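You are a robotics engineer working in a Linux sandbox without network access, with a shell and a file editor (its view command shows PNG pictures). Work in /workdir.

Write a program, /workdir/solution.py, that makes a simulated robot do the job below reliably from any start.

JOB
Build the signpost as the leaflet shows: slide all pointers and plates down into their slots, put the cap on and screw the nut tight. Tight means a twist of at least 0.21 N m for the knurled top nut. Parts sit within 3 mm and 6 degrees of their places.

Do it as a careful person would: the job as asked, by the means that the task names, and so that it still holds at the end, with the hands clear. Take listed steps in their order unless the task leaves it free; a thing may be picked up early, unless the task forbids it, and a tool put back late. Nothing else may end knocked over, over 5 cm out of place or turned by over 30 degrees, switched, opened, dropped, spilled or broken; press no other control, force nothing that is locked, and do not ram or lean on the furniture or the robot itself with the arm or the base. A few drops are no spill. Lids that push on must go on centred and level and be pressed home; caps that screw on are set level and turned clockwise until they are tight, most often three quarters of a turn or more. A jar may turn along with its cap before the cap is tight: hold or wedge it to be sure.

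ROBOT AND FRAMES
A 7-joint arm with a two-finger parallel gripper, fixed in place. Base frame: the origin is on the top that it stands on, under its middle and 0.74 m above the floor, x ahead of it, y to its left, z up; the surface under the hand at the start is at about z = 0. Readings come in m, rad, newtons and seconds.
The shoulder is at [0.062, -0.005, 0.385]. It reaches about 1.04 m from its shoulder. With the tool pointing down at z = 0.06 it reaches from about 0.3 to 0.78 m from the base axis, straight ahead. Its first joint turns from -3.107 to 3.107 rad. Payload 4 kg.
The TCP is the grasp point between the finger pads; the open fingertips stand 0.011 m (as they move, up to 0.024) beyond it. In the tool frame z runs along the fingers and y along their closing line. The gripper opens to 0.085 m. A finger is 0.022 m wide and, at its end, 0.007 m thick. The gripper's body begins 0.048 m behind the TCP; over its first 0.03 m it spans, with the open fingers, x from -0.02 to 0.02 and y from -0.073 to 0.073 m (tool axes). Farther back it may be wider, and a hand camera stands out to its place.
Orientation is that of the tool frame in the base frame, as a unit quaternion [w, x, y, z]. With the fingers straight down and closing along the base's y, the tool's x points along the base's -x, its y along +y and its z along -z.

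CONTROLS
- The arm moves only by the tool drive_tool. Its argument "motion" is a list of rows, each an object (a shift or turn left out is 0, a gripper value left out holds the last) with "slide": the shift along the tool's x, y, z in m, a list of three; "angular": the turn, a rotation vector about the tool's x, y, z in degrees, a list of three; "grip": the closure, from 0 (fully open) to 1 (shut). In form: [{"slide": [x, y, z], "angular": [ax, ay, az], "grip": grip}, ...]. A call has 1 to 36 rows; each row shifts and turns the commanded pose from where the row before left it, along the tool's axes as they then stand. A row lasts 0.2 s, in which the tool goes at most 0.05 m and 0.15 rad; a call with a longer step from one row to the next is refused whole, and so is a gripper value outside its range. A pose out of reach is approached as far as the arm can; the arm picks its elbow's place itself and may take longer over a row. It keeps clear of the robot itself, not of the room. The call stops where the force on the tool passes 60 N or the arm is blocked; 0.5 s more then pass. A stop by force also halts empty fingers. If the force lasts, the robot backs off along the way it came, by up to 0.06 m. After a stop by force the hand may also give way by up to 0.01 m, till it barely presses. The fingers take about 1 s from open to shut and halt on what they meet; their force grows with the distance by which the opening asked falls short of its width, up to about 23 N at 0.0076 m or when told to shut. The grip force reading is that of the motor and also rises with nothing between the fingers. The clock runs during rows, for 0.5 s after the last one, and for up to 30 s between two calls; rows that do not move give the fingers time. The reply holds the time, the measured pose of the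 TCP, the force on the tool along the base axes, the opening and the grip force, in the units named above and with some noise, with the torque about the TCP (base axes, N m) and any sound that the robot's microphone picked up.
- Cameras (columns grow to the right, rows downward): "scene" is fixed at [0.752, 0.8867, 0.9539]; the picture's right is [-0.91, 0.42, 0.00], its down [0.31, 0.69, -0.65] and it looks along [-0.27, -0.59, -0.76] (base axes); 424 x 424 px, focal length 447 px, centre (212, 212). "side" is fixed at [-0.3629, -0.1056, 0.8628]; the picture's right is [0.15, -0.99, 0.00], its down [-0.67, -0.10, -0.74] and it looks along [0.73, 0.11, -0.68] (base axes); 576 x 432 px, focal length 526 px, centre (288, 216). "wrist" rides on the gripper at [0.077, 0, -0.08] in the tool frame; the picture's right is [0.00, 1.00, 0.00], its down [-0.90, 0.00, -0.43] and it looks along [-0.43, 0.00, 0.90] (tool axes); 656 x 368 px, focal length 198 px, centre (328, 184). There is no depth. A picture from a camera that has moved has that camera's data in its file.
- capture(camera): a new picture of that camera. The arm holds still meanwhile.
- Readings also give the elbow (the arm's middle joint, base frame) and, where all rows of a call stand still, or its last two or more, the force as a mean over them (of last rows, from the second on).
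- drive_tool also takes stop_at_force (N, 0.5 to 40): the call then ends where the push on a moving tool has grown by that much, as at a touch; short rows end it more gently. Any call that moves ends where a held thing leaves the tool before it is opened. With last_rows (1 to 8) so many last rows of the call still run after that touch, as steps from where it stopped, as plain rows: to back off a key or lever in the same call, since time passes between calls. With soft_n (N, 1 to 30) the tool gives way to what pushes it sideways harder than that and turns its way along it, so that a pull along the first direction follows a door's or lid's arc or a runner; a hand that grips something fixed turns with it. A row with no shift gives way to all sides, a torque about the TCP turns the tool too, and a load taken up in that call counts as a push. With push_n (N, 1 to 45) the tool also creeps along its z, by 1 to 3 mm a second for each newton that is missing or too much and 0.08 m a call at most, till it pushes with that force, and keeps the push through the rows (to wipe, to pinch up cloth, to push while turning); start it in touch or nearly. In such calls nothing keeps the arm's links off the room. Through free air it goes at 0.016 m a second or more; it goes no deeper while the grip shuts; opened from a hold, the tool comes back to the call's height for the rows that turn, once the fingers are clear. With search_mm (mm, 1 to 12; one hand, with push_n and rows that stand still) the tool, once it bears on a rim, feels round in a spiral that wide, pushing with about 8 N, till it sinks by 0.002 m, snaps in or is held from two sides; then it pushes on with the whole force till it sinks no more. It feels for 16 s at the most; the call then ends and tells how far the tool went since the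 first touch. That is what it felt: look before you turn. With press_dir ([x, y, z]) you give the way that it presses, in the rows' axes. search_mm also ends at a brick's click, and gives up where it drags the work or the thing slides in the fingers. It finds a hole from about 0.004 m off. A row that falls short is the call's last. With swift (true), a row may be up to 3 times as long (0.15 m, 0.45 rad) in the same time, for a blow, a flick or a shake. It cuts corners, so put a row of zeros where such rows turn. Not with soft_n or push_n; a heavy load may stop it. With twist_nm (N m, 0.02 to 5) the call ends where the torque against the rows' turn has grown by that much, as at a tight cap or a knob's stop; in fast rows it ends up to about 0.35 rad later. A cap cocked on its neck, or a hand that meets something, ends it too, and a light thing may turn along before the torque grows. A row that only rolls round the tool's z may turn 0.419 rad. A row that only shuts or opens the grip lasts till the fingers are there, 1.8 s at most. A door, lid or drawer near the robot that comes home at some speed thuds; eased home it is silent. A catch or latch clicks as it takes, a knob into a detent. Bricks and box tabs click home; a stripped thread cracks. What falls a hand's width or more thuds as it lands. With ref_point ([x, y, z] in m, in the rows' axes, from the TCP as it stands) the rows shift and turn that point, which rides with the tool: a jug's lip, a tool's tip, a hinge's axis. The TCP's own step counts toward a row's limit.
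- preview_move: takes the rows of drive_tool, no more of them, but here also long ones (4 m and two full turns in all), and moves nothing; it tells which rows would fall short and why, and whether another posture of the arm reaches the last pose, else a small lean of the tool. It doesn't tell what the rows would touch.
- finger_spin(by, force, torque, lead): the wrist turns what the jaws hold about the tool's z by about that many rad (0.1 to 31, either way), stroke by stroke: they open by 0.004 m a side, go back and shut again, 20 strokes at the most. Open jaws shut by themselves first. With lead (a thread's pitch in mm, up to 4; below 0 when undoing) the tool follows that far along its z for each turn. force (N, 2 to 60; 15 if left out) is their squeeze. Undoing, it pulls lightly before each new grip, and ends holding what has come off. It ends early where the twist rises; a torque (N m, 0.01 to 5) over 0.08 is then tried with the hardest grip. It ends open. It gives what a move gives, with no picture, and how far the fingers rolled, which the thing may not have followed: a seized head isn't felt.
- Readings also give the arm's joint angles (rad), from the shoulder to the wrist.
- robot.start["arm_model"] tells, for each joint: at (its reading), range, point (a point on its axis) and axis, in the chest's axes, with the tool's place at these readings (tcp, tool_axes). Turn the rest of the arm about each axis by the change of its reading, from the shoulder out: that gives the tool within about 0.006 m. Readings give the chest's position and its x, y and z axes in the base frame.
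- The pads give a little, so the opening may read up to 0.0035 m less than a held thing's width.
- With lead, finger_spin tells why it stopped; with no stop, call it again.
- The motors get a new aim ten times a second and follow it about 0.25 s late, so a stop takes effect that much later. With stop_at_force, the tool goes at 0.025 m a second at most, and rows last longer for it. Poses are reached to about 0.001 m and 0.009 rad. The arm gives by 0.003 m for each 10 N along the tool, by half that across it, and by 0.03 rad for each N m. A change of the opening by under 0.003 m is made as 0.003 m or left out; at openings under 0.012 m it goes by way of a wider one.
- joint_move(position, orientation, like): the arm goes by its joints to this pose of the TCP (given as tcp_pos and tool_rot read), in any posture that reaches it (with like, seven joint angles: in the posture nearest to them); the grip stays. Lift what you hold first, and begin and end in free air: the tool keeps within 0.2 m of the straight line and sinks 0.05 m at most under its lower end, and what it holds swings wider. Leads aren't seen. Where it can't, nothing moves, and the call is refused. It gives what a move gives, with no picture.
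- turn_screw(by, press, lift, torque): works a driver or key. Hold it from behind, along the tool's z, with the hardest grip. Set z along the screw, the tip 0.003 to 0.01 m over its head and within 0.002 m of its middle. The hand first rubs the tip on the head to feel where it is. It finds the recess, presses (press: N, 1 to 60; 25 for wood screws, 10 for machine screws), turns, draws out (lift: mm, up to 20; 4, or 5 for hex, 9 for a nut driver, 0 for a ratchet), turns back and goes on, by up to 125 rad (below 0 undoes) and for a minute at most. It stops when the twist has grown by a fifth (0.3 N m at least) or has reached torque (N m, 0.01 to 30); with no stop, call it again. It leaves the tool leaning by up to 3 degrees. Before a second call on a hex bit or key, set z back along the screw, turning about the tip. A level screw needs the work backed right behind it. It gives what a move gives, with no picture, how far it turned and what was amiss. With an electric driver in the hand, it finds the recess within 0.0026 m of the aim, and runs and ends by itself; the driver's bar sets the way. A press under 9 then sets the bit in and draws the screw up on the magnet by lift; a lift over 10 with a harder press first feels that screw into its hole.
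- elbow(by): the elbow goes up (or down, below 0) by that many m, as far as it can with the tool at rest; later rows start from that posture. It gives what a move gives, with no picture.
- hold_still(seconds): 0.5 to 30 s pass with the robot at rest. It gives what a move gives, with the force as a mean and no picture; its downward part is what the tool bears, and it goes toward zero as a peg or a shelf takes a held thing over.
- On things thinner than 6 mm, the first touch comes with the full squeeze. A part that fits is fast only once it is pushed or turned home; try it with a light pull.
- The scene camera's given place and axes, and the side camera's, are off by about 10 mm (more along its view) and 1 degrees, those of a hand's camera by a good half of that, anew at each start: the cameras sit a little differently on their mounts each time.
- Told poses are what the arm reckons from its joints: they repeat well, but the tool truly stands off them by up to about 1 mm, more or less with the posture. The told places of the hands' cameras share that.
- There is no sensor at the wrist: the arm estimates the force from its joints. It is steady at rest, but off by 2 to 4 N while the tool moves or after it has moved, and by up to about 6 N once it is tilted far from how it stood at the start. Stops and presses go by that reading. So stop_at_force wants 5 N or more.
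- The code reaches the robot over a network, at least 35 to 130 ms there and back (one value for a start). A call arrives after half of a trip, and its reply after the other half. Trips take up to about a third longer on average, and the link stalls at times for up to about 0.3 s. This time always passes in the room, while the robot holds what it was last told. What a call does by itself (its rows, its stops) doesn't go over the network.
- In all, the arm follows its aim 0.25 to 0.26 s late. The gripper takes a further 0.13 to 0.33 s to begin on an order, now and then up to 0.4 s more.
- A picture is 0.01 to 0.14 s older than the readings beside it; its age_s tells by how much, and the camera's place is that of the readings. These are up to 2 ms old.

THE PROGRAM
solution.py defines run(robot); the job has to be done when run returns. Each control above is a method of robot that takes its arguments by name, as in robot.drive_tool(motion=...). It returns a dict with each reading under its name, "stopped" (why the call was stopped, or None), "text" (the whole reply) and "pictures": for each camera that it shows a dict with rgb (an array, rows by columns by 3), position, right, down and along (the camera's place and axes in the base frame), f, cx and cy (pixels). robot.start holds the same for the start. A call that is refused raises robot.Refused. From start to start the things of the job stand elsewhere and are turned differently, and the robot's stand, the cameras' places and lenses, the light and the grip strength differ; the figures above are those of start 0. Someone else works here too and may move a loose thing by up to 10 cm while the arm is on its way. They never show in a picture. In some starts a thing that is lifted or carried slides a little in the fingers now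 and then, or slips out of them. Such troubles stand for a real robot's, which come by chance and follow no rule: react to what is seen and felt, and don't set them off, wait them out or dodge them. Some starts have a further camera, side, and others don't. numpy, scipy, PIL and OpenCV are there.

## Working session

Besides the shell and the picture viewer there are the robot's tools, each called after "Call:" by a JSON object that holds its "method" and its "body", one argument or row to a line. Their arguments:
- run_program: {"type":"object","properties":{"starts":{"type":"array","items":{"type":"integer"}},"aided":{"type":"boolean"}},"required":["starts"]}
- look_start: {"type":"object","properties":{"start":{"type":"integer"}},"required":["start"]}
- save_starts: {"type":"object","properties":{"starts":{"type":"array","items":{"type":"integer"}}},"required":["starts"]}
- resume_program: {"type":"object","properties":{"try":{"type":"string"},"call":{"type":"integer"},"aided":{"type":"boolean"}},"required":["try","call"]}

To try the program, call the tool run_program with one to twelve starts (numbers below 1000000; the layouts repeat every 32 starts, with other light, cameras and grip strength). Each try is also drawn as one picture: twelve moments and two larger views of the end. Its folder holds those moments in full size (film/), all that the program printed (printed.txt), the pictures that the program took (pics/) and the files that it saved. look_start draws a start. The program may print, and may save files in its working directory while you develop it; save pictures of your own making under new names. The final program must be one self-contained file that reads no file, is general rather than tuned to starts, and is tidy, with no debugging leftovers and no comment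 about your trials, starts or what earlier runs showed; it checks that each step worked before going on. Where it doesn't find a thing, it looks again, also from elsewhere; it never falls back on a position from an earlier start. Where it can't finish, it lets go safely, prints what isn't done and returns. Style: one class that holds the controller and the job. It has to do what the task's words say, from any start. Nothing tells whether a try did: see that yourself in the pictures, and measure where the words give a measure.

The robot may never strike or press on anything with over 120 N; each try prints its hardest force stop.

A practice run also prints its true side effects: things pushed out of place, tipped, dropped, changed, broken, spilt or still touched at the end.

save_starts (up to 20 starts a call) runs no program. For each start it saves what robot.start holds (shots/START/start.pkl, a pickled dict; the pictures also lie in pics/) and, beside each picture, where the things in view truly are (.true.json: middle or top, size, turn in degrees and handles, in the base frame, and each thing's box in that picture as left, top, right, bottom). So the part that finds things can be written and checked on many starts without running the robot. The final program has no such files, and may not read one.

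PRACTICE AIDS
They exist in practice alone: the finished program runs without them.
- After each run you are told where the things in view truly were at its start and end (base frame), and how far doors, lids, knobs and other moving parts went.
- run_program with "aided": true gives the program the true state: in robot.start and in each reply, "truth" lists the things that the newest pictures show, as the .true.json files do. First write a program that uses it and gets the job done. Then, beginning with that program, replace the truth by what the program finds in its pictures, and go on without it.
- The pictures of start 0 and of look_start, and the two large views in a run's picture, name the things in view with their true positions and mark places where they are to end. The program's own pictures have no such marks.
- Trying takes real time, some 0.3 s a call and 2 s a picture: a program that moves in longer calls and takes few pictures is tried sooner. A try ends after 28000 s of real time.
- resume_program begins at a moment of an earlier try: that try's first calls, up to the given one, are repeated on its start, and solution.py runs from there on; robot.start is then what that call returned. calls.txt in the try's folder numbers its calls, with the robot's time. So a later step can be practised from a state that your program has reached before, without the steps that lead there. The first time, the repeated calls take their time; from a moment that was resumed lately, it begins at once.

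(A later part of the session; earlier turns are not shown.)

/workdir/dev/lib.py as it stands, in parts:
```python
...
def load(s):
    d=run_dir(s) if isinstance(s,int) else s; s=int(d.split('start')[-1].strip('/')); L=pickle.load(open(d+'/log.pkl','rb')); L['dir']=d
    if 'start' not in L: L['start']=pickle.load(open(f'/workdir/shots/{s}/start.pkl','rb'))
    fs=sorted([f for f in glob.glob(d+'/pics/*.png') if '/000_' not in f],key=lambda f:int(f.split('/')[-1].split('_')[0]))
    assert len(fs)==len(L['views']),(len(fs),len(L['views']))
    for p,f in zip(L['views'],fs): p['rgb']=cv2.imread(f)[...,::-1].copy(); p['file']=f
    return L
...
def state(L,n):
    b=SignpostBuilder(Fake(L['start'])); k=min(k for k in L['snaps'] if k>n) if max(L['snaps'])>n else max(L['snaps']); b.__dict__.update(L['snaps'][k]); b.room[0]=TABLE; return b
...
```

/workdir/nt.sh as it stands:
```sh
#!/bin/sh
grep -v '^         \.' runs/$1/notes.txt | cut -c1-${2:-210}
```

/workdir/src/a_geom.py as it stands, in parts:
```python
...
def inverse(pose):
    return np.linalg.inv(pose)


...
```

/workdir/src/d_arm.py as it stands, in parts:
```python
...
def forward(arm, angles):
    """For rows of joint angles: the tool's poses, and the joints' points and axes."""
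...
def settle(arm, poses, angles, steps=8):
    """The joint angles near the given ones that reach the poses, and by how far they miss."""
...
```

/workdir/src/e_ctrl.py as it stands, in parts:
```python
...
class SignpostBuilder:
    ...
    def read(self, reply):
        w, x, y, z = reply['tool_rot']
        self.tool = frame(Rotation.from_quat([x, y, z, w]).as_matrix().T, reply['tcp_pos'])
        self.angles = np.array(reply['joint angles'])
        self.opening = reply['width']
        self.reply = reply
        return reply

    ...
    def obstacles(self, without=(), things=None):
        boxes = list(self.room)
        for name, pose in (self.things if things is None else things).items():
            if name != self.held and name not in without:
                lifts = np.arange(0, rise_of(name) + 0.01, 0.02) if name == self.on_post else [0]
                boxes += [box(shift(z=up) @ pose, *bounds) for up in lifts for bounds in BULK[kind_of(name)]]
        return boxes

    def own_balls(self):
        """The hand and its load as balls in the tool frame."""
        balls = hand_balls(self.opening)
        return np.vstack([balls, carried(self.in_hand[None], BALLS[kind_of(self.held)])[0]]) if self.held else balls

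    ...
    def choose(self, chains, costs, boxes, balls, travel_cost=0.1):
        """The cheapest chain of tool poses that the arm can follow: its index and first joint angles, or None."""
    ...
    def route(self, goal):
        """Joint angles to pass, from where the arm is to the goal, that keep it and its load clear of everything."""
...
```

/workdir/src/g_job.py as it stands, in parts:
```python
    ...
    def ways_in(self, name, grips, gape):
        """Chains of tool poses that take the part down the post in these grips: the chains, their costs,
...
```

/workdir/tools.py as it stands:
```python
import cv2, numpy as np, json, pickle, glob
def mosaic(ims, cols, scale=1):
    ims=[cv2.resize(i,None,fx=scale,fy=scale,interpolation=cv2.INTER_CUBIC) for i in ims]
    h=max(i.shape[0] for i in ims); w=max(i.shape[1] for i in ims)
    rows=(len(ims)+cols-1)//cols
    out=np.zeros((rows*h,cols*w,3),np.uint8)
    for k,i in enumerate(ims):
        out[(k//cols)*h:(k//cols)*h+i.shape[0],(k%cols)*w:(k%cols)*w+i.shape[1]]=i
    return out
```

Call:
{"method": "run_program", "body": {
  "starts": [1,2,4,3,5,6,9,17,19,20,23,26],
  "aided": true
}}

```text
start 1: the program ran to its end; ended at 169 s after 80 calls; force stops 0; side effects: none; picture: runs/022_start1/film.png
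truly, at the start (base frame, m): yellow pointer middle [0.153, 0.233, 0.033], turned -93.0 degrees; pink pointer middle [0.06, 0.44, 0.04], turned -166.0 degrees; brown pointer middle [0.073, 0.387, 0.04], turned -166.0 degrees; blue pointer middle [0.767, 0.285, 0.04], turned -150.0 degrees; red pointer middle [0.746, 0.156, 0.028], turned -164.0 degrees; green pointer middle [0.765, 0.442, 0.028], turned 13.0 degrees; snowflake plate middle [0.376, 0.349, 0.051], turned -69.0 degrees; house name plate middle [0.292, 0.317, 0.051], turned -69.0 degrees; post cap middle [0.523, 0.224, 0.008], turned 108.0 degrees; knurled top nut middle [0.429, 0.233, 0.013], turned 101.0 degrees
truly, at the end (base frame, m): yellow pointer middle [0.153, 0.233, 0.033], turned -93.0 degrees; pink pointer middle [0.06, 0.44, 0.04], turned -166.0 degrees; brown pointer middle [0.073, 0.387, 0.04], turned -166.0 degrees; blue pointer middle [0.767, 0.285, 0.04], turned -150.0 degrees; red pointer middle [0.746, 0.156, 0.028], turned -164.0 degrees; green pointer middle [0.614, 0.339, 0.176], turned 0.0 degrees; snowflake plate middle [0.376, 0.349, 0.051], turned -69.0 degrees; house name plate middle [0.292, 0.317, 0.051], turned -69.0 degrees; post cap middle [0.523, 0.224, 0.008], turned 108.0 degrees; knurled top nut middle [0.429, 0.233, 0.013], turned 101.0 degrees; pointer stand middle [0.831, 0.313, 0.014], turned 1.0 degrees; plate stand middle [0.334, 0.333, 0.013], turned 21.0 degrees; leaflet middle [0.741, 0.605, 0.133], turned -3.0 degrees
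Not done: green pointer, brown pointer, red pointer, pink pointer, blue pointer, yellow pointer, snowflake plate, house name plate, post cap, knurled top nut

start 2: the program ran to its end; ended at 578 s after 275 calls; force stops 0; side effects: none; picture: runs/022_start2/film.png
truly, at the start (base frame, m): yellow pointer middle [0.407, 0.132, 0.028], turned 173.0 degrees; pink pointer middle [0.226, -0.003, 0.04], turned -73.0 degrees; brown pointer middle [0.219, 0.216, 0.028], turned 119.0 degrees; blue pointer middle [0.239, 0.606, 0.028], turned -165.0 degrees; red pointer middle [0.4, 0.774, 0.04], turned 89.0 degrees; green pointer middle [0.156, 0.763, 0.028], turned 59.0 degrees; snowflake plate middle [0.391, 0.317, 0.051], turned 12.0 degrees; house name plate middle [0.41, 0.229, 0.051], turned 12.0 degrees; post cap middle [0.226, 0.512, 0.008], turned -67.0 degrees; knurled top nut middle [0.408, 0.483, 0.013], turned -33.0 degrees
truly, at the end (base frame, m): yellow pointer middle [0.407, 0.132, 0.028], turned 173.0 degrees; pink pointer middle [0.26, 0.286, 0.131], turned -90.0 degrees; brown pointer middle [0.26, 0.286, 0.076], turned -90.0 degrees; blue pointer middle [0.56, 0.5, 0.028], turned 120.0 degrees; red pointer middle [0.26, 0.514, 0.131], turned 90.0 degrees; green pointer middle [0.26, 0.514, 0.076], turned 90.0 degrees; snowflake plate middle [0.391, 0.317, 0.051], turned 12.0 degrees; house name plate middle [0.41, 0.229, 0.051], turned 12.0 degrees; post cap middle [0.226, 0.512, 0.008], turned -67.0 degrees; knurled top nut middle [0.408, 0.483, 0.013], turned -33.0 degrees; plate stand middle [0.401, 0.273, 0.013], turned 102.0 degrees; pointer stand middle [0.275, 0.025, 0.014], turned 107.0 degrees
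Not done: pink pointer, blue pointer, yellow pointer, snowflake plate, house name plate, post cap, knurled top nut

start 4: the program ran to its end; ended at 213 s after 97 calls; force stops 0; side effects: none; picture: runs/022_start4/film.png
truly, at the start (base frame, m): yellow pointer middle [0.513, 0.064, 0.028], turned 134.0 degrees; pink pointer middle [0.312, 0.441, 0.034], turned 10.0 degrees; brown pointer middle [0.358, 0.029, 0.04], turned -96.0 degrees; blue pointer middle [0.267, 0.755, 0.04], turned 84.0 degrees; red pointer middle [0.424, 0.721, 0.028], turned 71.0 degrees; green pointer middle [0.313, 0.532, 0.028], turned -19.0 degrees; snowflake plate middle [0.448, 0.327, 0.051], turned 1.0 degrees; house name plate middle [0.448, 0.237, 0.051], turned 1.0 degrees; post cap middle [0.151, 0.322, 0.008], turned 108.0 degrees; knurled top nut middle [0.169, 0.589, 0.013], turned 156.0 degrees
truly, at the end (base frame, m): yellow pointer middle [0.513, 0.064, 0.028], turned 134.0 degrees; pink pointer middle [0.562, 0.398, 0.028], turned -60.0 degrees; brown pointer middle [0.358, 0.029, 0.04], turned -96.0 degrees; blue pointer middle [0.267, 0.755, 0.04], turned 84.0 degrees; red pointer middle [0.424, 0.721, 0.028], turned 71.0 degrees; green pointer middle [0.458, 0.549, 0.028], turned -150.0 degrees; snowflake plate middle [0.448, 0.327, 0.051], turned 1.0 degrees; house name plate middle [0.448, 0.237, 0.051], turned 1.0 degrees; post cap middle [0.151, 0.322, 0.008], turned 108.0 degrees; knurled top nut middle [0.169, 0.589, 0.013], turned 156.0 degrees; pointer stand middle [0.266, 0.743, 0.014], turned 84.0 degrees; plate stand middle [0.448, 0.282, 0.013], turned 91.0 degrees
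Not done: green pointer, brown pointer, red pointer, pink pointer, blue pointer, yellow pointer, snowflake plate, house name plate, post cap, knurled top nut

start 3: the program ran to its end; ended at 206 s after 95 calls; force stops 0; side effects: none; picture: runs/022_start3/film.png
truly, at the start (base frame, m): yellow pointer middle [-0.015, 0.376, 0.01], turned -107.0 degrees; pink pointer middle [0.284, 0.183, 0.028], turned -19.0 degrees; brown pointer middle [0.18, 0.485, 0.005], turned 136.0 degrees; blue pointer middle [0.582, -0.277, 0.028], turned -50.0 degrees; red pointer middle [0.754, -0.176, 0.04], turned 73.0 degrees; green pointer middle [0.517, 0.007, 0.028], turned 44.0 degrees; snowflake plate middle [0.305, -0.022, 0.051], turned -130.0 degrees; house name plate middle [0.237, 0.036, 0.051], turned -130.0 degrees; post cap middle [0.401, -0.152, 0.008], turned -9.0 degrees; knurled top nut middle [0.449, 0.027, 0.013], turned -117.0 degrees
truly, at the end (base frame, m): yellow pointer middle [-0.015, 0.376, 0.01], turned -107.0 degrees; pink pointer middle [0.284, 0.183, 0.028], turned -19.0 degrees; brown pointer middle [0.18, 0.485, 0.005], turned 136.0 degrees; blue pointer middle [0.582, -0.277, 0.028], turned -50.0 degrees; red pointer middle [0.754, -0.176, 0.04], turned 73.0 degrees; green pointer middle [0.521, 0.311, 0.028], turned -180.0 degrees; snowflake plate middle [0.305, -0.022, 0.051], turned -130.0 degrees; house name plate middle [0.237, 0.036, 0.051], turned -130.0 degrees; post cap middle [0.401, -0.152, 0.008], turned -9.0 degrees; knurled top nut middle [0.487, 0.204, 0.013], turned -104.0 degrees; leaflet middle [0.84, 0.074, 0.133], turned -42.0 degrees; plate stand middle [0.271, 0.007, 0.013], turned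 -40.0 degrees
Not done: green pointer, brown pointer, red pointer, pink pointer, blue pointer, yellow pointer, snowflake plate, house name plate, post cap, knurled top nut

start 5: the program ran to its end; ended at 179 s after 79 calls; force stops 0; side effects: none; picture: runs/022_start5/film.png
truly, at the start (base frame, m): yellow pointer middle [0.287, -0.292, 0.04], turned 93.0 degrees; pink pointer middle [0.178, -0.228, 0.028], turned -90.0 degrees; brown pointer middle [0.309, 0.044, 0.031], turned 95.0 degrees; blue pointer middle [0.17, 0.518, 0.019], turned 138.0 degrees; red pointer middle [0.418, 0.516, 0.028], turned -101.0 degrees; green pointer middle [0.241, 0.37, 0.028], turned 7.0 degrees; snowflake plate middle [0.441, 0.097, 0.051], turned 19.0 degrees; house name plate middle [0.47, 0.012, 0.051], turned 19.0 degrees; post cap middle [0.287, 0.253, 0.008], turned -93.0 degrees; knurled top nut middle [0.212, 0.243, 0.013], turned -48.0 degrees; plate stand middle [0.456, 0.055, 0.013], turned 109.0 degrees
truly, at the end (base frame, m): yellow pointer middle [0.287, -0.292, 0.04], turned 93.0 degrees; pink pointer middle [0.178, -0.228, 0.028], turned -90.0 degrees; brown pointer middle [0.309, 0.044, 0.031], turned 95.0 degrees; blue pointer middle [0.17, 0.518, 0.019], turned 138.0 degrees; red pointer middle [0.418, 0.516, 0.028], turned -101.0 degrees; green pointer middle [0.513, 0.301, 0.028], turned 0.0 degrees; snowflake plate middle [0.441, 0.097, 0.051], turned 19.0 degrees; house name plate middle [0.47, 0.012, 0.051], turned 19.0 degrees; post cap middle [0.287, 0.253, 0.008], turned -93.0 degrees; knurled top nut middle [0.212, 0.243, 0.013], turned -48.0 degrees; plate stand middle [0.456, 0.055, 0.013], turned 109.0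 degrees; pointer stand middle [0.277, 0.532, 0.014], turned 102.0 degrees
Not done: green pointer, brown pointer, red pointer, pink pointer, blue pointer, yellow pointer, snowflake plate, house name plate, post cap, knurled top nut

start 6: the program ran to its end; ended at 545 s after 231 calls; force stops 0; side effects: none; picture: runs/022_start6/film.png
truly, at the start (base frame, m): yellow pointer middle [0.556, 0.419, 0.005], turned -7.0 degrees; pink pointer middle [0.454, 0.142, 0.028], turned 16.0 degrees; brown pointer middle [0.056, 0.352, 0.011], turned -78.0 degrees; blue pointer middle [0.782, 0.185, 0.04], turned -10.0 degrees; red pointer middle [0.788, 0.04, 0.01], turned -46.0 degrees; green pointer middle [0.553, 0.276, 0.028], turned -151.0 degrees; snowflake plate middle [0.399, 0.234, 0.051], turned -88.0 degrees; house name plate middle [0.309, 0.231, 0.051], turned -88.0 degrees; post cap middle [0.751, 0.409, 0.008], turned 122.0 degrees; knurled top nut middle [0.406, 0.366, 0.013], turned 123.0 degrees
truly, at the end (base frame, m): yellow pointer middle [0.297, 0.639, 0.103], turned 1.0 degrees; pink pointer middle [0.454, 0.142, 0.028], turned 16.0 degrees; brown pointer middle [0.266, 0.014, 0.005], turned -91.0 degrees; blue pointer middle [0.782, 0.185, 0.04], turned -10.0 degrees; red pointer middle [0.788, 0.04, 0.01], turned -46.0 degrees; green pointer middle [0.614, 0.34, 0.076], turned 0.0 degrees; snowflake plate middle [0.586, 0.004, 0.006], turned -166.0 degrees; house name plate middle [0.309, 0.231, 0.051], turned -88.0 degrees; post cap middle [0.751, 0.409, 0.008], turned 122.0 degrees; knurled top nut middle [0.406, 0.366, 0.013], turned 123.0 degrees; pointer stand middle [0.173, 0.42, 0.014], turned -12.0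 degrees; plate stand middle [0.354, 0.232, 0.013], turned 2.0 degrees
Not done: brown pointer, red pointer, pink pointer, blue pointer, yellow pointer, snowflake plate, house name plate, post cap, knurled top nut

start 9: the program ran to its end; ended at 265 s after 135 calls; force stops 0; side effects: none; picture: runs/022_start9/film.png
truly, at the start (base frame, m): yellow pointer middle [0.408, 0.684, 0.04], turned 73.0 degrees; pink pointer middle [0.523, 0.519, 0.028], turned 87.0 degrees; brown pointer middle [0.181, 0.644, 0.028], turned 78.0 degrees; blue pointer middle [0.226, -0.144, 0.005], turned -93.0 degrees; red pointer middle [0.328, 0.202, 0.028], turned 13.0 degrees; green pointer middle [0.346, -0.092, 0.04], turned -72.0 degrees; snowflake plate middle [0.232, 0.341, 0.051], turned 172.0 degrees; house name plate middle [0.245, 0.43, 0.051], turned 172.0 degrees; post cap middle [0.4, 0.083, 0.008], turned 161.0 degrees; knurled top nut middle [0.169, 0.116, 0.013], turned -143.0 degrees
truly, at the end (base frame, m): yellow pointer middle [0.408, 0.684, 0.04], turned 73.0 degrees; pink pointer middle [0.523, 0.519, 0.028], turned 87.0 degrees; brown pointer middle [0.089, 0.651, 0.028], turned 60.0 degrees; blue pointer middle [0.226, -0.144, 0.005], turned -93.0 degrees; red pointer middle [0.04, 0.402, 0.028], turned 60.0 degrees; green pointer middle [0.34, 0.186, 0.076], turned -90.0 degrees; snowflake plate middle [0.232, 0.341, 0.051], turned 172.0 degrees; house name plate middle [0.245, 0.43, 0.051], turned 172.0 degrees; post cap middle [0.4, 0.083, 0.008], turned 161.0 degrees; knurled top nut middle [0.169, 0.116, 0.013], turned -143.0 degrees; plate stand middle [0.238, 0.385, 0.013], turned -98.0 degrees; pointer stand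 middle [0.441, 0.61, 0.014], turned -87.0 degrees
Not done: brown pointer, red pointer, pink pointer, blue pointer, yellow pointer, snowflake plate, house name plate, post cap, knurled top nut

start 17: the program ran to its end; ended at 1168 s after 578 calls; force stops 0; side effects: none; picture: runs/022_start17/film.png
truly, at the start (base frame, m): yellow pointer middle [-0.017, -0.245, 0.028], turned 171.0 degrees; pink pointer middle [0.288, -0.111, 0.04], turned 131.0 degrees; brown pointer middle [0.059, -0.389, 0.028], turned -135.0 degrees; blue pointer middle [0.702, -0.587, 0.019], turned 70.0 degrees; red pointer middle [0.517, -0.742, 0.028], turned -31.0 degrees; green pointer middle [0.415, -0.502, 0.028], turned 135.0 degrees; snowflake plate middle [0.239, -0.434, 0.051], turned -121.0 degrees; house name plate middle [0.162, -0.387, 0.051], turned -121.0 degrees; post cap middle [0.237, -0.319, 0.008], turned 110.0 degrees; knurled top nut middle [0.488, -0.515, 0.013], turned -123.0 degrees
truly, at the end (base frame, m): yellow pointer middle [0.301, -0.316, 0.186], turned 135.0 degrees; pink pointer middle [0.301, -0.316, 0.131], turned 135.0 degrees; brown pointer middle [0.302, -0.315, 0.076], turned 135.0 degrees; blue pointer middle [0.462, -0.477, 0.186], turned -45.0 degrees; red pointer middle [0.462, -0.477, 0.131], turned -45.0 degrees; green pointer middle [0.462, -0.477, 0.076], turned -45.0 degrees; snowflake plate middle [0.369, -0.408, 0.091], turned -135.0 degrees; house name plate middle [0.37, -0.408, 0.174], turned -135.0 degrees; post cap middle [0.381, -0.396, 0.225], turned 135.0 degrees; knurled top nut middle [0.382, -0.396, 0.246], turned -86.0 degrees; plate stand middle [0.201, -0.411, 0.013], turned -31.0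 degrees; pointer stand middle [0.256, -0.157, 0.014], turned -49.0 degrees

start 19: the program ran to its end; ended at 334 s after 120 calls; force stops 0; side effects: none; picture: runs/022_start19/film.png
truly, at the start (base frame, m): yellow pointer middle [0.615, 0.17, 0.028], turned 62.0 degrees; pink pointer middle [0.379, -0.039, 0.028], turned -87.0 degrees; brown pointer middle [0.483, 0.218, 0.01], turned -143.0 degrees; blue pointer middle [0.879, 0.348, 0.033], turned -54.0 degrees; red pointer middle [0.578, 0.562, 0.028], turned -126.0 degrees; green pointer middle [0.917, 0.5, 0.028], turned 61.0 degrees; snowflake plate middle [0.483, 0.162, 0.051], turned -52.0 degrees; house name plate middle [0.412, 0.106, 0.051], turned -52.0 degrees; post cap middle [0.636, 0.397, 0.008], turned -48.0 degrees; knurled top nut middle [0.585, 0.45, 0.013], turned 74.0 degrees
truly, at the end (base frame, m): yellow pointer middle [0.615, 0.17, 0.028], turned 62.0 degrees; pink pointer middle [0.379, -0.039, 0.028], turned -87.0 degrees; brown pointer middle [0.483, 0.218, 0.01], turned -143.0 degrees; blue pointer middle [0.538, -0.045, 0.028], turned -60.0 degrees; red pointer middle [0.578, 0.562, 0.028], turned -126.0 degrees; green pointer middle [0.934, 0.492, 0.01], turned 76.0 degrees; snowflake plate middle [0.483, 0.162, 0.051], turned -52.0 degrees; house name plate middle [0.412, 0.106, 0.051], turned -52.0 degrees; post cap middle [0.636, 0.397, 0.008], turned -48.0 degrees; knurled top nut middle [0.715, 0.133, 0.013], turned 57.0 degrees; pointer stand middle [0.794, 0.486, 0.014], turned 41.0 degrees
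Not done: green pointer, brown pointer, red pointer, pink pointer, blue pointer, yellow pointer, snowflake plate, house name plate, post cap, knurled top nut

start 20: the program ran to its end; ended at 170 s after 86 calls; force stops 0; side effects: none; picture: runs/022_start20/film.png
truly, at the start (base frame, m): yellow pointer middle [0.119, 0.31, 0.019], turned 11.0 degrees; pink pointer middle [0.323, 0.127, 0.028], turned -15.0 degrees; brown pointer middle [0.606, 0.344, 0.031], turned 24.0 degrees; blue pointer middle [0.615, 0.256, 0.028], turned 174.0 degrees; red pointer middle [0.864, 0.232, 0.037], turned -69.0 degrees; green pointer middle [0.481, 0.18, 0.028], turned -83.0 degrees; snowflake plate middle [0.365, 0.217, 0.051], turned -98.0 degrees; house name plate middle [0.276, 0.23, 0.051], turned -98.0 degrees; post cap middle [0.585, 0.173, 0.008], turned -87.0 degrees; knurled top nut middle [0.491, 0.44, 0.013], turned -66.0 degrees
truly, at the end (base frame, m): yellow pointer middle [0.119, 0.31, 0.019], turned 11.0 degrees; pink pointer middle [0.323, 0.127, 0.028], turned -15.0 degrees; brown pointer middle [0.606, 0.344, 0.031], turned 24.0 degrees; blue pointer middle [0.615, 0.256, 0.028], turned 174.0 degrees; red pointer middle [0.864, 0.232, 0.037], turned -69.0 degrees; green pointer middle [0.614, 0.34, 0.15], turned 0.0 degrees; snowflake plate middle [0.365, 0.217, 0.051], turned -98.0 degrees; house name plate middle [0.276, 0.23, 0.051], turned -98.0 degrees; post cap middle [0.585, 0.173, 0.008], turned -87.0 degrees; knurled top nut middle [0.491, 0.44, 0.013], turned -66.0 degrees; pointer stand middle [0.867, 0.33, 0.014], turned 6.0 degrees; plate stand middle [0.32, 0.223, 0.013], turned -8.0 degrees; leaflet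 middle [0.766, 0.56, 0.133], turned 6.0 degrees
Not done: green pointer, brown pointer, red pointer, pink pointer, blue pointer, yellow pointer, snowflake plate, house name plate, post cap, knurled top nut

start 23: the program ran to its end; ended at 684 s after 344 calls; force stops 0; side effects: none; picture: runs/022_start23/film.png
truly, at the start (base frame, m): yellow pointer middle [0.372, 0.147, 0.028], turned 127.0 degrees; pink pointer middle [0.211, -0.058, 0.028], turned -137.0 degrees; brown pointer middle [0.23, -0.3, 0.04], turned -74.0 degrees; blue pointer middle [0.278, 0.518, 0.04], turned -85.0 degrees; red pointer middle [0.097, 0.439, 0.028], turned 79.0 degrees; green pointer middle [0.235, 0.136, 0.034], turned 116.0 degrees; snowflake plate middle [0.33, 0.01, 0.051], turned 0.0 degrees; house name plate middle [0.33, -0.08, 0.051], turned 0.0 degrees; post cap middle [0.42, -0.039, 0.008], turned 3.0 degrees; knurled top nut middle [0.132, 0.238, 0.013], turned 35.0 degrees
truly, at the end (base frame, m): yellow pointer middle [0.409, 0.151, 0.028], turned 150.0 degrees; pink pointer middle [0.21, -0.014, 0.131], turned -90.0 degrees; brown pointer middle [0.21, -0.014, 0.076], turned -90.0 degrees; blue pointer middle [0.211, 0.214, 0.186], turned 90.0 degrees; red pointer middle [0.21, 0.214, 0.131], turned 90.0 degrees; green pointer middle [0.21, 0.214, 0.076], turned 90.0 degrees; snowflake plate middle [0.33, 0.01, 0.051], turned 0.0 degrees; house name plate middle [0.33, -0.08, 0.051], turned 0.0 degrees; post cap middle [0.42, -0.039, 0.008], turned 3.0 degrees; knurled top nut middle [0.41, 0.3, 0.013], turned -22.0 degrees; plate stand middle [0.33, -0.035, 0.013], turned 90.0 degrees; pointer stand middle [0.256, 0.437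, 0.014], turned 85.0 degrees
Not done: yellow pointer, snowflake plate, house name plate, post cap, knurled top nut

start 26: the program ran to its end; ended at 1401 s after 657 calls; force stops 0; side effects: none; picture: runs/022_start26/film.png
truly, at the start (base frame, m): yellow pointer middle [0.234, 0.302, 0.04], turned -170.0 degrees; pink pointer middle [0.509, 0.127, 0.028], turned -9.0 degrees; brown pointer middle [0.311, 0.397, 0.04], turned -10.0 degrees; blue pointer middle [0.597, 0.313, 0.032], turned -161.0 degrees; red pointer middle [0.871, 0.155, 0.028], turned -40.0 degrees; green pointer middle [0.89, 0.343, 0.04], turned -6.0 degrees; snowflake plate middle [0.411, 0.22, 0.051], turned -80.0 degrees; house name plate middle [0.322, 0.205, 0.051], turned -80.0 degrees; post cap middle [0.672, 0.217, 0.008], turned 55.0 degrees; knurled top nut middle [0.861, 0.422, 0.013], turned -163.0 degrees
truly, at the end (base frame, m): yellow pointer middle [0.386, 0.34, 0.186], turned -180.0 degrees; pink pointer middle [0.386, 0.34, 0.131], turned -180.0 degrees; brown pointer middle [0.386, 0.34, 0.076], turned -180.0 degrees; blue pointer middle [0.614, 0.34, 0.186], turned 0.0 degrees; red pointer middle [0.614, 0.34, 0.131], turned 0.0 degrees; green pointer middle [0.614, 0.34, 0.076], turned 0.0 degrees; snowflake plate middle [0.5, 0.323, 0.091], turned -90.0 degrees; house name plate middle [0.5, 0.323, 0.174], turned -90.0 degrees; post cap middle [0.5, 0.34, 0.225], turned 90.0 degrees; knurled top nut middle [0.5, 0.34, 0.246], turned -74.0 degrees; plate stand middle [0.366, 0.213, 0.013], turned 10.0 degrees; pointer stand middle [0.237, 0.358, 0.014], turned 10.0 degrees
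```

```bash
cd /workdir; for s in 1 2 4 3 5 6 9 19 20 23; do echo == $s; grep -v '^         \.' runs/022_start$s/notes.txt | grep -E 'SETBACK|Error|line [0-9]+, in' | tail -6 | cut -c1-190; done
```

```text
== 1
[ 150| 319] 63 SETBACK no clear way for the arm @ attempt build send_home press_down go_to_best
[ 154| 325] 67 SETBACK no clear way for the arm @ attempt build send_home press_down go_to_best
[ 158| 331] 71 SETBACK no clear way for the arm @ attempt build send_home press_down go_to_best
[ 163| 337] 75 SETBACK no clear way for the arm @ attempt build send_home press_down go_to_best
[ 167| 343] 79 SETBACK no clear way for the arm @ attempt build send_home press_down go_to_best
== 2
[ 195| 371] 86 SETBACK the arm stopped: the arm was blocked (hand on something outside); the commanded pose is now the measured one @ attempt build send_home height_on_post look_closely look
[ 465| 720] 254 SETBACK no clear way for the arm @ attempt build send_home press_down go_to_best
[ 483| 754] 258 SETBACK no clear way for the arm @ attempt build send_home press_down go_to_best
[ 501| 789] 262 SETBACK no clear way for the arm @ attempt build send_home press_down go_to_best
[ 551| 867] 273 SETBACK no clear way for the arm @ attempt build send_home height_on_post look_closely look_at go_to_free go_to_best
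[ 565| 891] 274 SETBACK no clear way for the arm @ attempt build send_home height_on_post look_closely look_at go_to_free go_to_best
== 4
[ 178| 347] 67 SETBACK no clear way for the arm @ attempt build fit_in over_seat go_to_best
[ 181| 352] 68 SETBACK no clear way for the arm @ attempt build fit_in over_seat go_to_best
[ 189| 363] 70 SETBACK no clear way for the arm @ attempt build fit_in over_seat go_to_best
[ 191| 367] 71 SETBACK no clear way for the arm @ attempt build fit_in over_seat go_to_best
[ 194| 372] 72 SETBACK no clear way for the arm @ attempt build fit_in over_seat go_to_best
== 3
[ 174| 348] 65 SETBACK no clear way for the arm @ attempt build fit_in over_seat go_to_best
[ 176| 353] 66 SETBACK no clear way for the arm @ attempt build fit_in over_seat go_to_best
[ 179| 357] 67 SETBACK no clear way for the arm @ attempt build fit_in over_seat go_to_best
[ 182| 362] 68 SETBACK no clear way for the arm @ attempt build fit_in over_seat go_to_best
[ 184| 367] 69 SETBACK no clear way for the arm @ attempt build fit_in over_seat go_to_best
== 5
[ 148| 303] 49 SETBACK no clear way for the arm @ attempt build fit_in over_seat go_to_best
[ 150| 310] 50 SETBACK no clear way for the arm @ attempt build fit_in over_seat go_to_best
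[ 154| 316] 51 SETBACK no clear way for the arm @ attempt build fit_in over_seat go_to_best
[ 157| 323] 52 SETBACK no clear way for the arm @ attempt build fit_in over_seat go_to_best
[ 160| 329] 53 SETBACK no clear way for the arm @ attempt build fit_in over_seat go_to_best
== 6
[ 297| 453] 127 SETBACK the brown pointer was not found @ attempt build fetch locate
[ 341| 505] 146 SETBACK the arm stopped: the held thing left the tool; the commanded pose is now the measured one @ attempt build make_way park go_to_best travel
[ 412| 600] 179 SETBACK the brown pointer was not found @ attempt build fetch locate
[ 473| 684] 201 SETBACK the arm stopped: the held thing left the tool; the commanded pose is now the measured one @ attempt build fetch park go_to_best travel
[ 542| 792] 230 SETBACK the brown pointer was not found @ attempt build fetch locate
== 9
[ 240| 420] 106 SETBACK no clear way for the arm @ attempt build fit_in over_seat go_to_best
[ 242| 425] 107 SETBACK no clear way for the arm @ attempt build fit_in over_seat go_to_best
[ 244| 429] 108 SETBACK no clear way for the arm @ attempt build fit_in over_seat go_to_best
[ 247| 434] 109 SETBACK no clear way for the arm @ attempt build fit_in over_seat go_to_best
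[ 250| 438] 110 SETBACK no clear way for the arm @ attempt build fit_in over_seat go_to_best
== 19
[ 149| 326] 56 SETBACK no hold on the green pointer is in reach @ attempt build fetch pick
[ 183| 364] 65 SETBACK no hold on the green pointer is in reach @ attempt build fetch pick
[ 278| 474] 104 SETBACK the green pointer is not in the hand @ attempt build fetch pick check_grip
[ 310| 513] 114 SETBACK no hold on the green pointer is in reach @ attempt build fetch pick
[ 331| 541] 119 SETBACK no hold on the green pointer is in reach @ attempt build fetch pick
== 20
[ 151| 306] 69 SETBACK no clear way for the arm @ attempt build send_home press_down go_to_best
[ 156| 311] 73 SETBACK no clear way for the arm @ attempt build send_home press_down go_to_best
[ 160| 316] 77 SETBACK no clear way for the arm @ attempt build send_home press_down go_to_best
[ 164| 321] 81 SETBACK no clear way for the arm @ attempt build send_home press_down go_to_best
[ 168| 326] 85 SETBACK no clear way for the arm @ attempt build send_home press_down go_to_best
== 23
[ 605| 882] 304 SETBACK no clear way for the arm @ attempt build send_home height_on_post look_closely look_at go_to_free go_to_best
[ 657| 935] 324 SETBACK no clear way for the arm @ attempt build fit_in over_seat go_to_best
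[ 660| 939] 325 SETBACK no clear way for the arm @ attempt build fit_in over_seat go_to_best
[ 662| 943] 326 SETBACK no clear way for the arm @ attempt build fit_in over_seat go_to_best
[ 665| 947] 327 SETBACK no clear way for the arm @ attempt build fit_in over_seat go_to_best
[ 667| 951] 328 SETBACK no clear way for the arm @ attempt build fit_in over_seat go_to_best
```

```bash
cd /workdir; for s in 4 1 20; do echo == $s; ./nt.sh 022_start$s 200 | grep -v ' post \[' | head -22; done
```

```text
== 4
[  36| 173] 17 survey | brown 0.79 d[ 85 228 -32] yaw4 tilt100/0
[  86| 222] 29 in the way of green pointer : pink pointer
[  98| 240] 34 locate pink pointer d[ 0 -1 -1] yaw-0 tilt1/0 0.78 0.528
[ 125| 278] 47  gauge (x125 z19 l10*) w 0.0039 [-0.2 -0.1 -0.6 -0.1 -0.3 -0.1] d[0 0 1] yaw0 tilt0/0 m 0.51
[ 131| 285] call 50 drive_tool STOPPED stopped in row 8: the force on the tool changed by as much as was asked; the commanded pose now lies on the row's line, as far along as the tool got
[ 134| 288] 52  let go
[ 134| 288] 52  parked
[ 152| 320] 58 locate green pointer d[1 0 0] yaw0 tilt0/0 0.83 0.183
[ 178| 346] REFUSED joint_move it found no way there; nothing moved
[ 178| 347] REFUSED joint_move it found no way there; nothing moved
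[ 178| 347] REFUSED joint_move it found no way there; nothing moved
[ 178| 347] 67 SETBACK no clear way for the arm @ attempt build fit_in over_seat go_to_best
[ 181| 351] REFUSED joint_move it found no way there; nothing moved
[ 181| 352] REFUSED joint_move it found no way there; nothing moved
[ 181| 352] REFUSED joint_move it found no way there; nothing moved
[ 181| 352] 68 SETBACK no clear way for the arm @ attempt build fit_in over_seat go_to_best
[ 189| 362] REFUSED joint_move it found no way there; nothing moved
[ 189| 362] REFUSED joint_move it found no way there; nothing moved
[ 189| 363] REFUSED joint_move it found no way there; nothing moved
[ 189| 363] 70 SETBACK no clear way for the arm @ attempt build fit_in over_seat go_to_best
[ 191| 367] REFUSED joint_move it found no way there; nothing moved
[ 191| 367] REFUSED joint_move it found no way there; nothing moved
== 1
[  37| 180] 17 survey
[  97| 257] 32 locate green pointer d[ 1 -1 -2] yaw-0 tilt0/0 0.82 0.153
[ 122| 286] 44  gauge (x55 z25 l-20) w 0.0041 [-0.4  0.1 -0.4 -0.  -0.9  0. ] d[1 0 1] yaw0 tilt1/0 m 0.86
[ 131| 300] 56   steps 8 sight [-0.  0.] [-0.2  0.1] [-0.1  0.3]
[ 138| 309] 59  let go
[ 148| 318] 62 height green pointer 96 d[  1   1 -98] yaw0 tilt0/1
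[ 150| 319] 63 SETBACK no clear way for the arm @ attempt build send_home press_down go_to_best
[ 153| 325] 66 height green pointer 96 d[  1   1 -98] yaw0 tilt0/1
[ 154| 325] 67 SETBACK no clear way for the arm @ attempt build send_home press_down go_to_best
[ 157| 330] 70 height green pointer 96 d[  1   1 -98] yaw0 tilt0/1
[ 158| 331] 71 SETBACK no clear way for the arm @ attempt build send_home press_down go_to_best
[ 162| 336] 74 height green pointer 96 d[  1   1 -98] yaw0 tilt0/1
[ 163| 337] 75 SETBACK no clear way for the arm @ attempt build send_home press_down go_to_best
[ 166| 342] 78 height green pointer 96 d[  1   1 -98] yaw0 tilt0/1
[ 167| 343] 79 SETBACK no clear way for the arm @ attempt build send_home press_down go_to_best
[ 169| 344] end 0
== 20
[  39| 165] 19 survey | brown 0.48 d[-308 -117  -26] yaw150 tilt85/3
[  95| 238] 34 locate green pointer d[0 0 0] yaw0 tilt0/0 0.81 0.165
[ 127| 276] 50  gauge (x42 z19 l10) w 0.004 [-1.6  0.   1.4  0.1  3.5  0. ] d[ 0  0 -1] yaw0 tilt3/3 m 0.75
[ 136| 290] 62   steps 8 sight [ 0.3 -0.1] [-0. -0.] [0.1 0. ]
[ 144| 299] 65  let go
[ 150| 305] 68 height green pointer 72 d[  0   0 -72] yaw0 tilt0/1
[ 151| 306] 69 SETBACK no clear way for the arm @ attempt build send_home press_down go_to_best
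[ 155| 310] 72 height green pointer 72 d[  0   0 -72] yaw0 tilt0/1
[ 156| 311] 73 SETBACK no clear way for the arm @ attempt build send_home press_down go_to_best
[ 159| 316] 76 height green pointer 73 d[  0   0 -72] yaw0 tilt0/1
[ 160| 316] 77 SETBACK no clear way for the arm @ attempt build send_home press_down go_to_best
[ 163| 320] 80 height green pointer 72 d[  0   0 -72] yaw0 tilt0/1
[ 164| 321] 81 SETBACK no clear way for the arm @ attempt build send_home press_down go_to_best
[ 167| 325] 84 height green pointer 72 d[  0   0 -72] yaw0 tilt0/1
[ 168| 326] 85 SETBACK no clear way for the arm @ attempt build send_home press_down go_to_best
[ 170| 327] end 0
```

```bash
cd /workdir; sed -n '58,72p' runs/022_start4/calls.txt | cut -c1-260; for s in 3 5 9 23 2; do echo == $s; ./nt.sh 022_start$s 150 | grep -B3 -m2 -E 'REFUSED|STOPPED the arm'; done
```

```text
58 151.8 s capture
59 155.2 s drive_tool
60 162.1 s joint_move
61 169.0 s joint_move
62 169.1 s capture
63 170.6 s drive_tool
64 173.2 s drive_tool
65 174.8 s drive_tool
66 177.3 s drive_tool
67 178.5 s joint_move
68 180.8 s drive_tool
69 183.6 s drive_tool
70 188.8 s joint_move
71 191.0 s drive_tool
72 193.8 s drive_tool
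== 3
[ 129| 285] 51  let go
[ 129| 285] 51  parked
[ 145| 321] 55 locate green pointer d[ 1  0 -1] yaw-0 tilt0/0 0.82 0.2
[ 174| 348] REFUSED joint_move it found no way there; nothing moved
[ 174| 348] REFUSED joint_move it found no way there; nothing moved
== 5
[  29|  44] 12 post [0.2599 0.1499] 90.2 lens [ 1.4  1.6 -1.9 -0.2  0.4  0.3]
[  39| 175] 17 survey | house 0.24 None
[  67| 194] REFUSED joint_move it found no way there; nothing moved
--
[  97| 226] 32 survey | house 0.41 d[ 4  4 -3] yaw-0 tilt5/0
[ 110| 241] 37 locate house name plate d[0 0 0] yaw-0 tilt0/0 0.56 
[ 128| 279] 42 locate green pointer d[-1 -1 -2] yaw0 tilt0/0 0.8 0.196
[ 148| 302] REFUSED joint_move it found no way there; nothing moved
== 9
[ 196| 373] 87  let go
[ 203| 378] 91 height green pointer -1 d[ 0 -1  2] yaw0 tilt0/1
[ 220| 403] 98 locate brown pointer d[0 0 0] yaw1 tilt0/0 0.72 0.264
[ 240| 420] REFUSED joint_move it found no way there; nothing moved
[ 240| 420] REFUSED joint_move it found no way there; nothing moved
== 23
[  28|  42] 12 post [0.2097 0.0995] 89.6 lens [ 3.4 -2.5  6.   0.  -0.1 -0.2]
[  40| 164] 18 survey | brown 0.42 d[-4  0 -6] yaw-1 tilt2/0
[  40| 180] REFUSED joint_move it found no way there; nothing moved
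--
[ 605| 882] 304 SETBACK no clear way for the arm @ attempt build send_home height_on_post look_closely look_at go_to_free go_to_best
[ 631| 904] 312 height blue pointer -2 d[-1  0  2] yaw0 tilt0/1
[ 642| 918] 317 locate yellow pointer d[-1  0 -1] yaw0 tilt0/0 0.86 0.153
[ 657| 935] REFUSED joint_move it found no way there; nothing moved
== 2
[ 172| 346] 68  gauge (x42 z19 l-0) w 0.0039 [-0.5  0.1  0.6 -0.  -0.1  0. ] d[ 0  1 -2] yaw-0 tilt0/0 m 0.66
[ 180| 357] 80   steps 8 sight [ 0.  -0.1] [0.3 0.1] [0.3 0.1]
[ 187| 364] 83  let go
[ 195| 371] call 86 joint_move STOPPED the arm was blocked (hand on something outside); the commanded pose is now the measured one
```

```bash
cd /workdir; export OMP_NUM_THREADS=1 OPENBLAS_NUM_THREADS=1
cat > /tmp/s.py <<'E'
exec(open('/workdir/dev/lib.py').read())
for run,n in (('022_start4',66),('022_start5',48)):
    L=load('/workdir/runs/'+run); b=state(L,n); p=[p for p in L['views'] if p['n']<=n][-1]
    b.read(p['reply']); b.opening=.004; b.angles=settle(b.arm,b.aim,b.angles)[0][0]; b.tool=b.aim
    print(b.held,b.angles.round(2),b.tool[:3,3].round(3))
    name=b.held
    chains,costs,ways=b.ways_in(name,[inverse(b.in_hand)],.026)
    for tc in (1,.1):
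        i,goal=b.choose(chains,costs,b.obstacles(),b.own_balls(),tc); r=b.route(goal)
        print(tc,ways[i][2],chains[i,0][:3,3].round(3)); 
        for c in r: print('   ',c.round(2),forward(b.arm,c)[0][0][:3,3].round(3))
print(b.arm.limits.T)
E
python /tmp/s.py
```

```text
green pointer [ 1.14  1.01  0.01  1.3  -0.24  0.86  1.84] [0.256 0.551 0.092]
1 0.075 [0.26  0.453 0.303]
    [ 1.15  0.9   0.02  1.31 -0.23  0.96  1.82] [0.254 0.547 0.152]
    [ 0.92  0.7  -0.52  1.29 -2.77 -1.41  0.12] [0.26  0.453 0.303]
0.1 0.075 [0.26  0.453 0.303]
    [ 1.16  0.71  0.04  1.21 -0.21  1.25  1.76] [0.249 0.535 0.292]
    [ 1.19  0.6   0.    1.18  0.06  1.53 -2.77] [0.26  0.453 0.363]
    [ 1.19  0.64  0.    1.3   0.07  1.36 -2.78] [0.26  0.453 0.303]
green pointer [ 1.08  0.88 -0.09  2.01 -0.24  0.36  2.35] [0.171 0.362 0.046]
1 0.075 [0.26  0.194 0.303]
    [ 1.1   0.73 -0.06  2.01 -0.23  0.51  2.32] [0.171 0.362 0.106]
    [ 0.    0.35 -1.12  2.04 -2.71 -1.14  0.23] [0.26  0.194 0.303]
0.1 0.075 [0.26  0.194 0.303]
    [ 0.88  0.06  0.    1.76  0.11  1.46 -2.47] [0.271 0.202 0.423]
    [ 0.89  0.16  0.    2.06  0.12  1.05 -2.52] [0.26  0.194 0.303]
[[-3.05433 -2.19911 -3.05433  0.03491 -3.05433 -2.04204 -3.05433]
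 [ 3.05433  2.19911  3.05433  2.53073  3.05433  2.04204  3.05433]]
```

```bash
cd /workdir; for s in 2 6; do echo == $s; ./nt.sh 022_start$s 170 | grep -v -E ' post \[|steps|let go|parked' | cut -c13- | head -48; done
```

```text
== 2
17 survey
28 in the way of green pointer : blue pointer
34 locate blue pointer d[ 0  0 -1] yaw1 tilt1/0 0.76 0.178
45  gauge (x32 z19 l-0) w 0.0039 [-1.2 -0.   2.6 -0.  -1.1 -0. ] d[-1  1 -2] yaw-0 tilt1/1 m 0.85
55 locate green pointer d[ 0  1 -1] yaw1 tilt1/0 0.74 0.179
68  gauge (x42 z19 l-0) w 0.0039 [-0.5  0.1  0.6 -0.  -0.1  0. ] d[ 0  1 -2] yaw-0 tilt0/0 m 0.66
call 86 joint_move STOPPED the arm was blocked (hand on something outside); the commanded pose is now the measured one
86 SETBACK the arm stopped: the arm was blocked (hand on something outside); the commanded pose is now the measured one @ attempt build send_home height_on_po
call 87 drive_tool STOPPED stopped in row 2: the force on the tool changed by as much as was asked; the commanded pose now lies on the row's line, as far alon
90 height green pointer -2 d[0 0 2] yaw-0 tilt0/1
96 locate brown pointer d[ 0 -1 -1] yaw-0 tilt0/0 0.72 0.223
113  gauge (x42 z19 l10) w 0.0039 [-2.4 -0.1  1.6  0.   0.6  0. ] d[-1 -1 -3] yaw-0 tilt0/0 m 0.64
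131 height brown pointer -2 d[0 0 2] yaw-0 tilt0/1
136 locate red pointer d[-1  0  1] yaw-0 tilt2/0 0.67 0.253
148  gauge (x55 z19 l-20) w 0.0039 [ 2.7 -0.2  9.1  0.  -5.3  0. ] d[0 1 9] yaw-0 tilt5/0 m 0.6
call 168 drive_tool STOPPED stopped in row 4: the force on the tool changed by as much as was asked; the commanded pose now lies on the row's line, as far alo
172  gauge (x55 z19 l-20) w 0.0039 [ 3.5 -0.1 15.7 -0.  -0.7  0.1] d[ 0  2 -2] yaw-0 tilt5/5 m 0.72
189 height red pointer -2 d[0 0 2] yaw-0 tilt0/1
195 locate pink pointer d[ 0  1 -1] yaw1 tilt0/0 0.68 0.334
207  gauge (x125 z19 l50*) w 0.0039 [-0.8 -0.4  0.3  0.2 -0.4  0.1] d[1 1 0] yaw-0 tilt0/0 m 0.77
call 210 drive_tool STOPPED stopped in row 8: the force on the tool changed by as much as was asked; the commanded pose now lies on the row's line, as far alo
217 locate pink pointer d[ 0 -1 -1] yaw0 tilt0/0 0.76 0.393
230  gauge (x42 z19 l-0) w 0.0039 [-0.8 -0.1 -0.5  0.  -0.9 -0. ] d[ 0 -1  0] yaw-0 tilt1/0 m 0.53
253 height pink pointer 25 d[  0   0 -24] yaw-0 tilt0/1
254 SETBACK no clear way for the arm @ attempt build send_home press_down go_to_best
257 height pink pointer 25 d[  0   0 -24] yaw-0 tilt0/1
258 SETBACK no clear way for the arm @ attempt build send_home press_down go_to_best
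261 height pink pointer 25 d[  0   0 -24] yaw-0 tilt0/1
262 SETBACK no clear way for the arm @ attempt build send_home press_down go_to_best
265 height pink pointer 25 d[  0   0 -24] yaw-0 tilt0/1
273 PRESSED pink pointer 0.025
273 SETBACK no clear way for the arm @ attempt build send_home height_on_post look_closely look_at go_to_free go_to_best
274 SETBACK no clear way for the arm @ attempt build send_home height_on_post look_closely look_at go_to_free go_to_best
end 3
== 6
23 survey | leafl 0.48 d[ 60 -54   0] yaw-156 tilt0/0 | house 0.65 d[306 352 -47] yaw143 tilt86/0
31 in the way of green pointer : yellow pointer
36 locate yellow pointer d[-1 -1  0] yaw1 tilt91/90 0.76 -0.199
53  gauge (x135 z0 l-0* edge) w 0.0552 [-0.9 -0.1  1.1 -0.  -0.4  0.1] d[1 0 0] yaw-78 tilt90/89 m 0.77
64 locate green pointer d[-1  0  0] yaw1 tilt0/0 0.73 0.151
79  gauge (x42 z19 l-0) w 0.004 [-0.3 -0.2  0.1 -0.1 -0.4 -0.1] d[ 0 -1  0] yaw0 tilt0/0 m 0.87
96 height green pointer 0.0 d[ 0 -1  2] yaw0 tilt0/1
118 survey | brown 0.60 d[ 0 -3 -1] yaw0 tilt104/104
127 SETBACK the brown pointer was not found @ attempt build fetch locate
128 in the way of brown pointer : snowflake plate
136 locate snowflake plate d[ 0 -1  1] yaw0 tilt1/0 0.87 
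call 146 joint_move STOPPED the held thing left the tool; the commanded pose is now the measured one
146 SETBACK the arm stopped: the held thing left the tool; the commanded pose is now the measured one @ attempt build make_way park go_to_best travel
175 survey | brown 0.77 d[-1  9  7] yaw-180 tilt32/104
179 SETBACK the brown pointer was not found @ attempt build fetch locate
189 locate brown pointer d[ 1 -1  0] yaw0 tilt104/104 0.48 0.31
call 201 joint_move STOPPED the held thing left the tool; the commanded pose is now the measured one
201 SETBACK the arm stopped: the held thing left the tool; the commanded pose is now the measured one @ attempt build fetch park go_to_best travel
230 SETBACK the brown pointer was not found @ attempt build fetch locate
end 1
```

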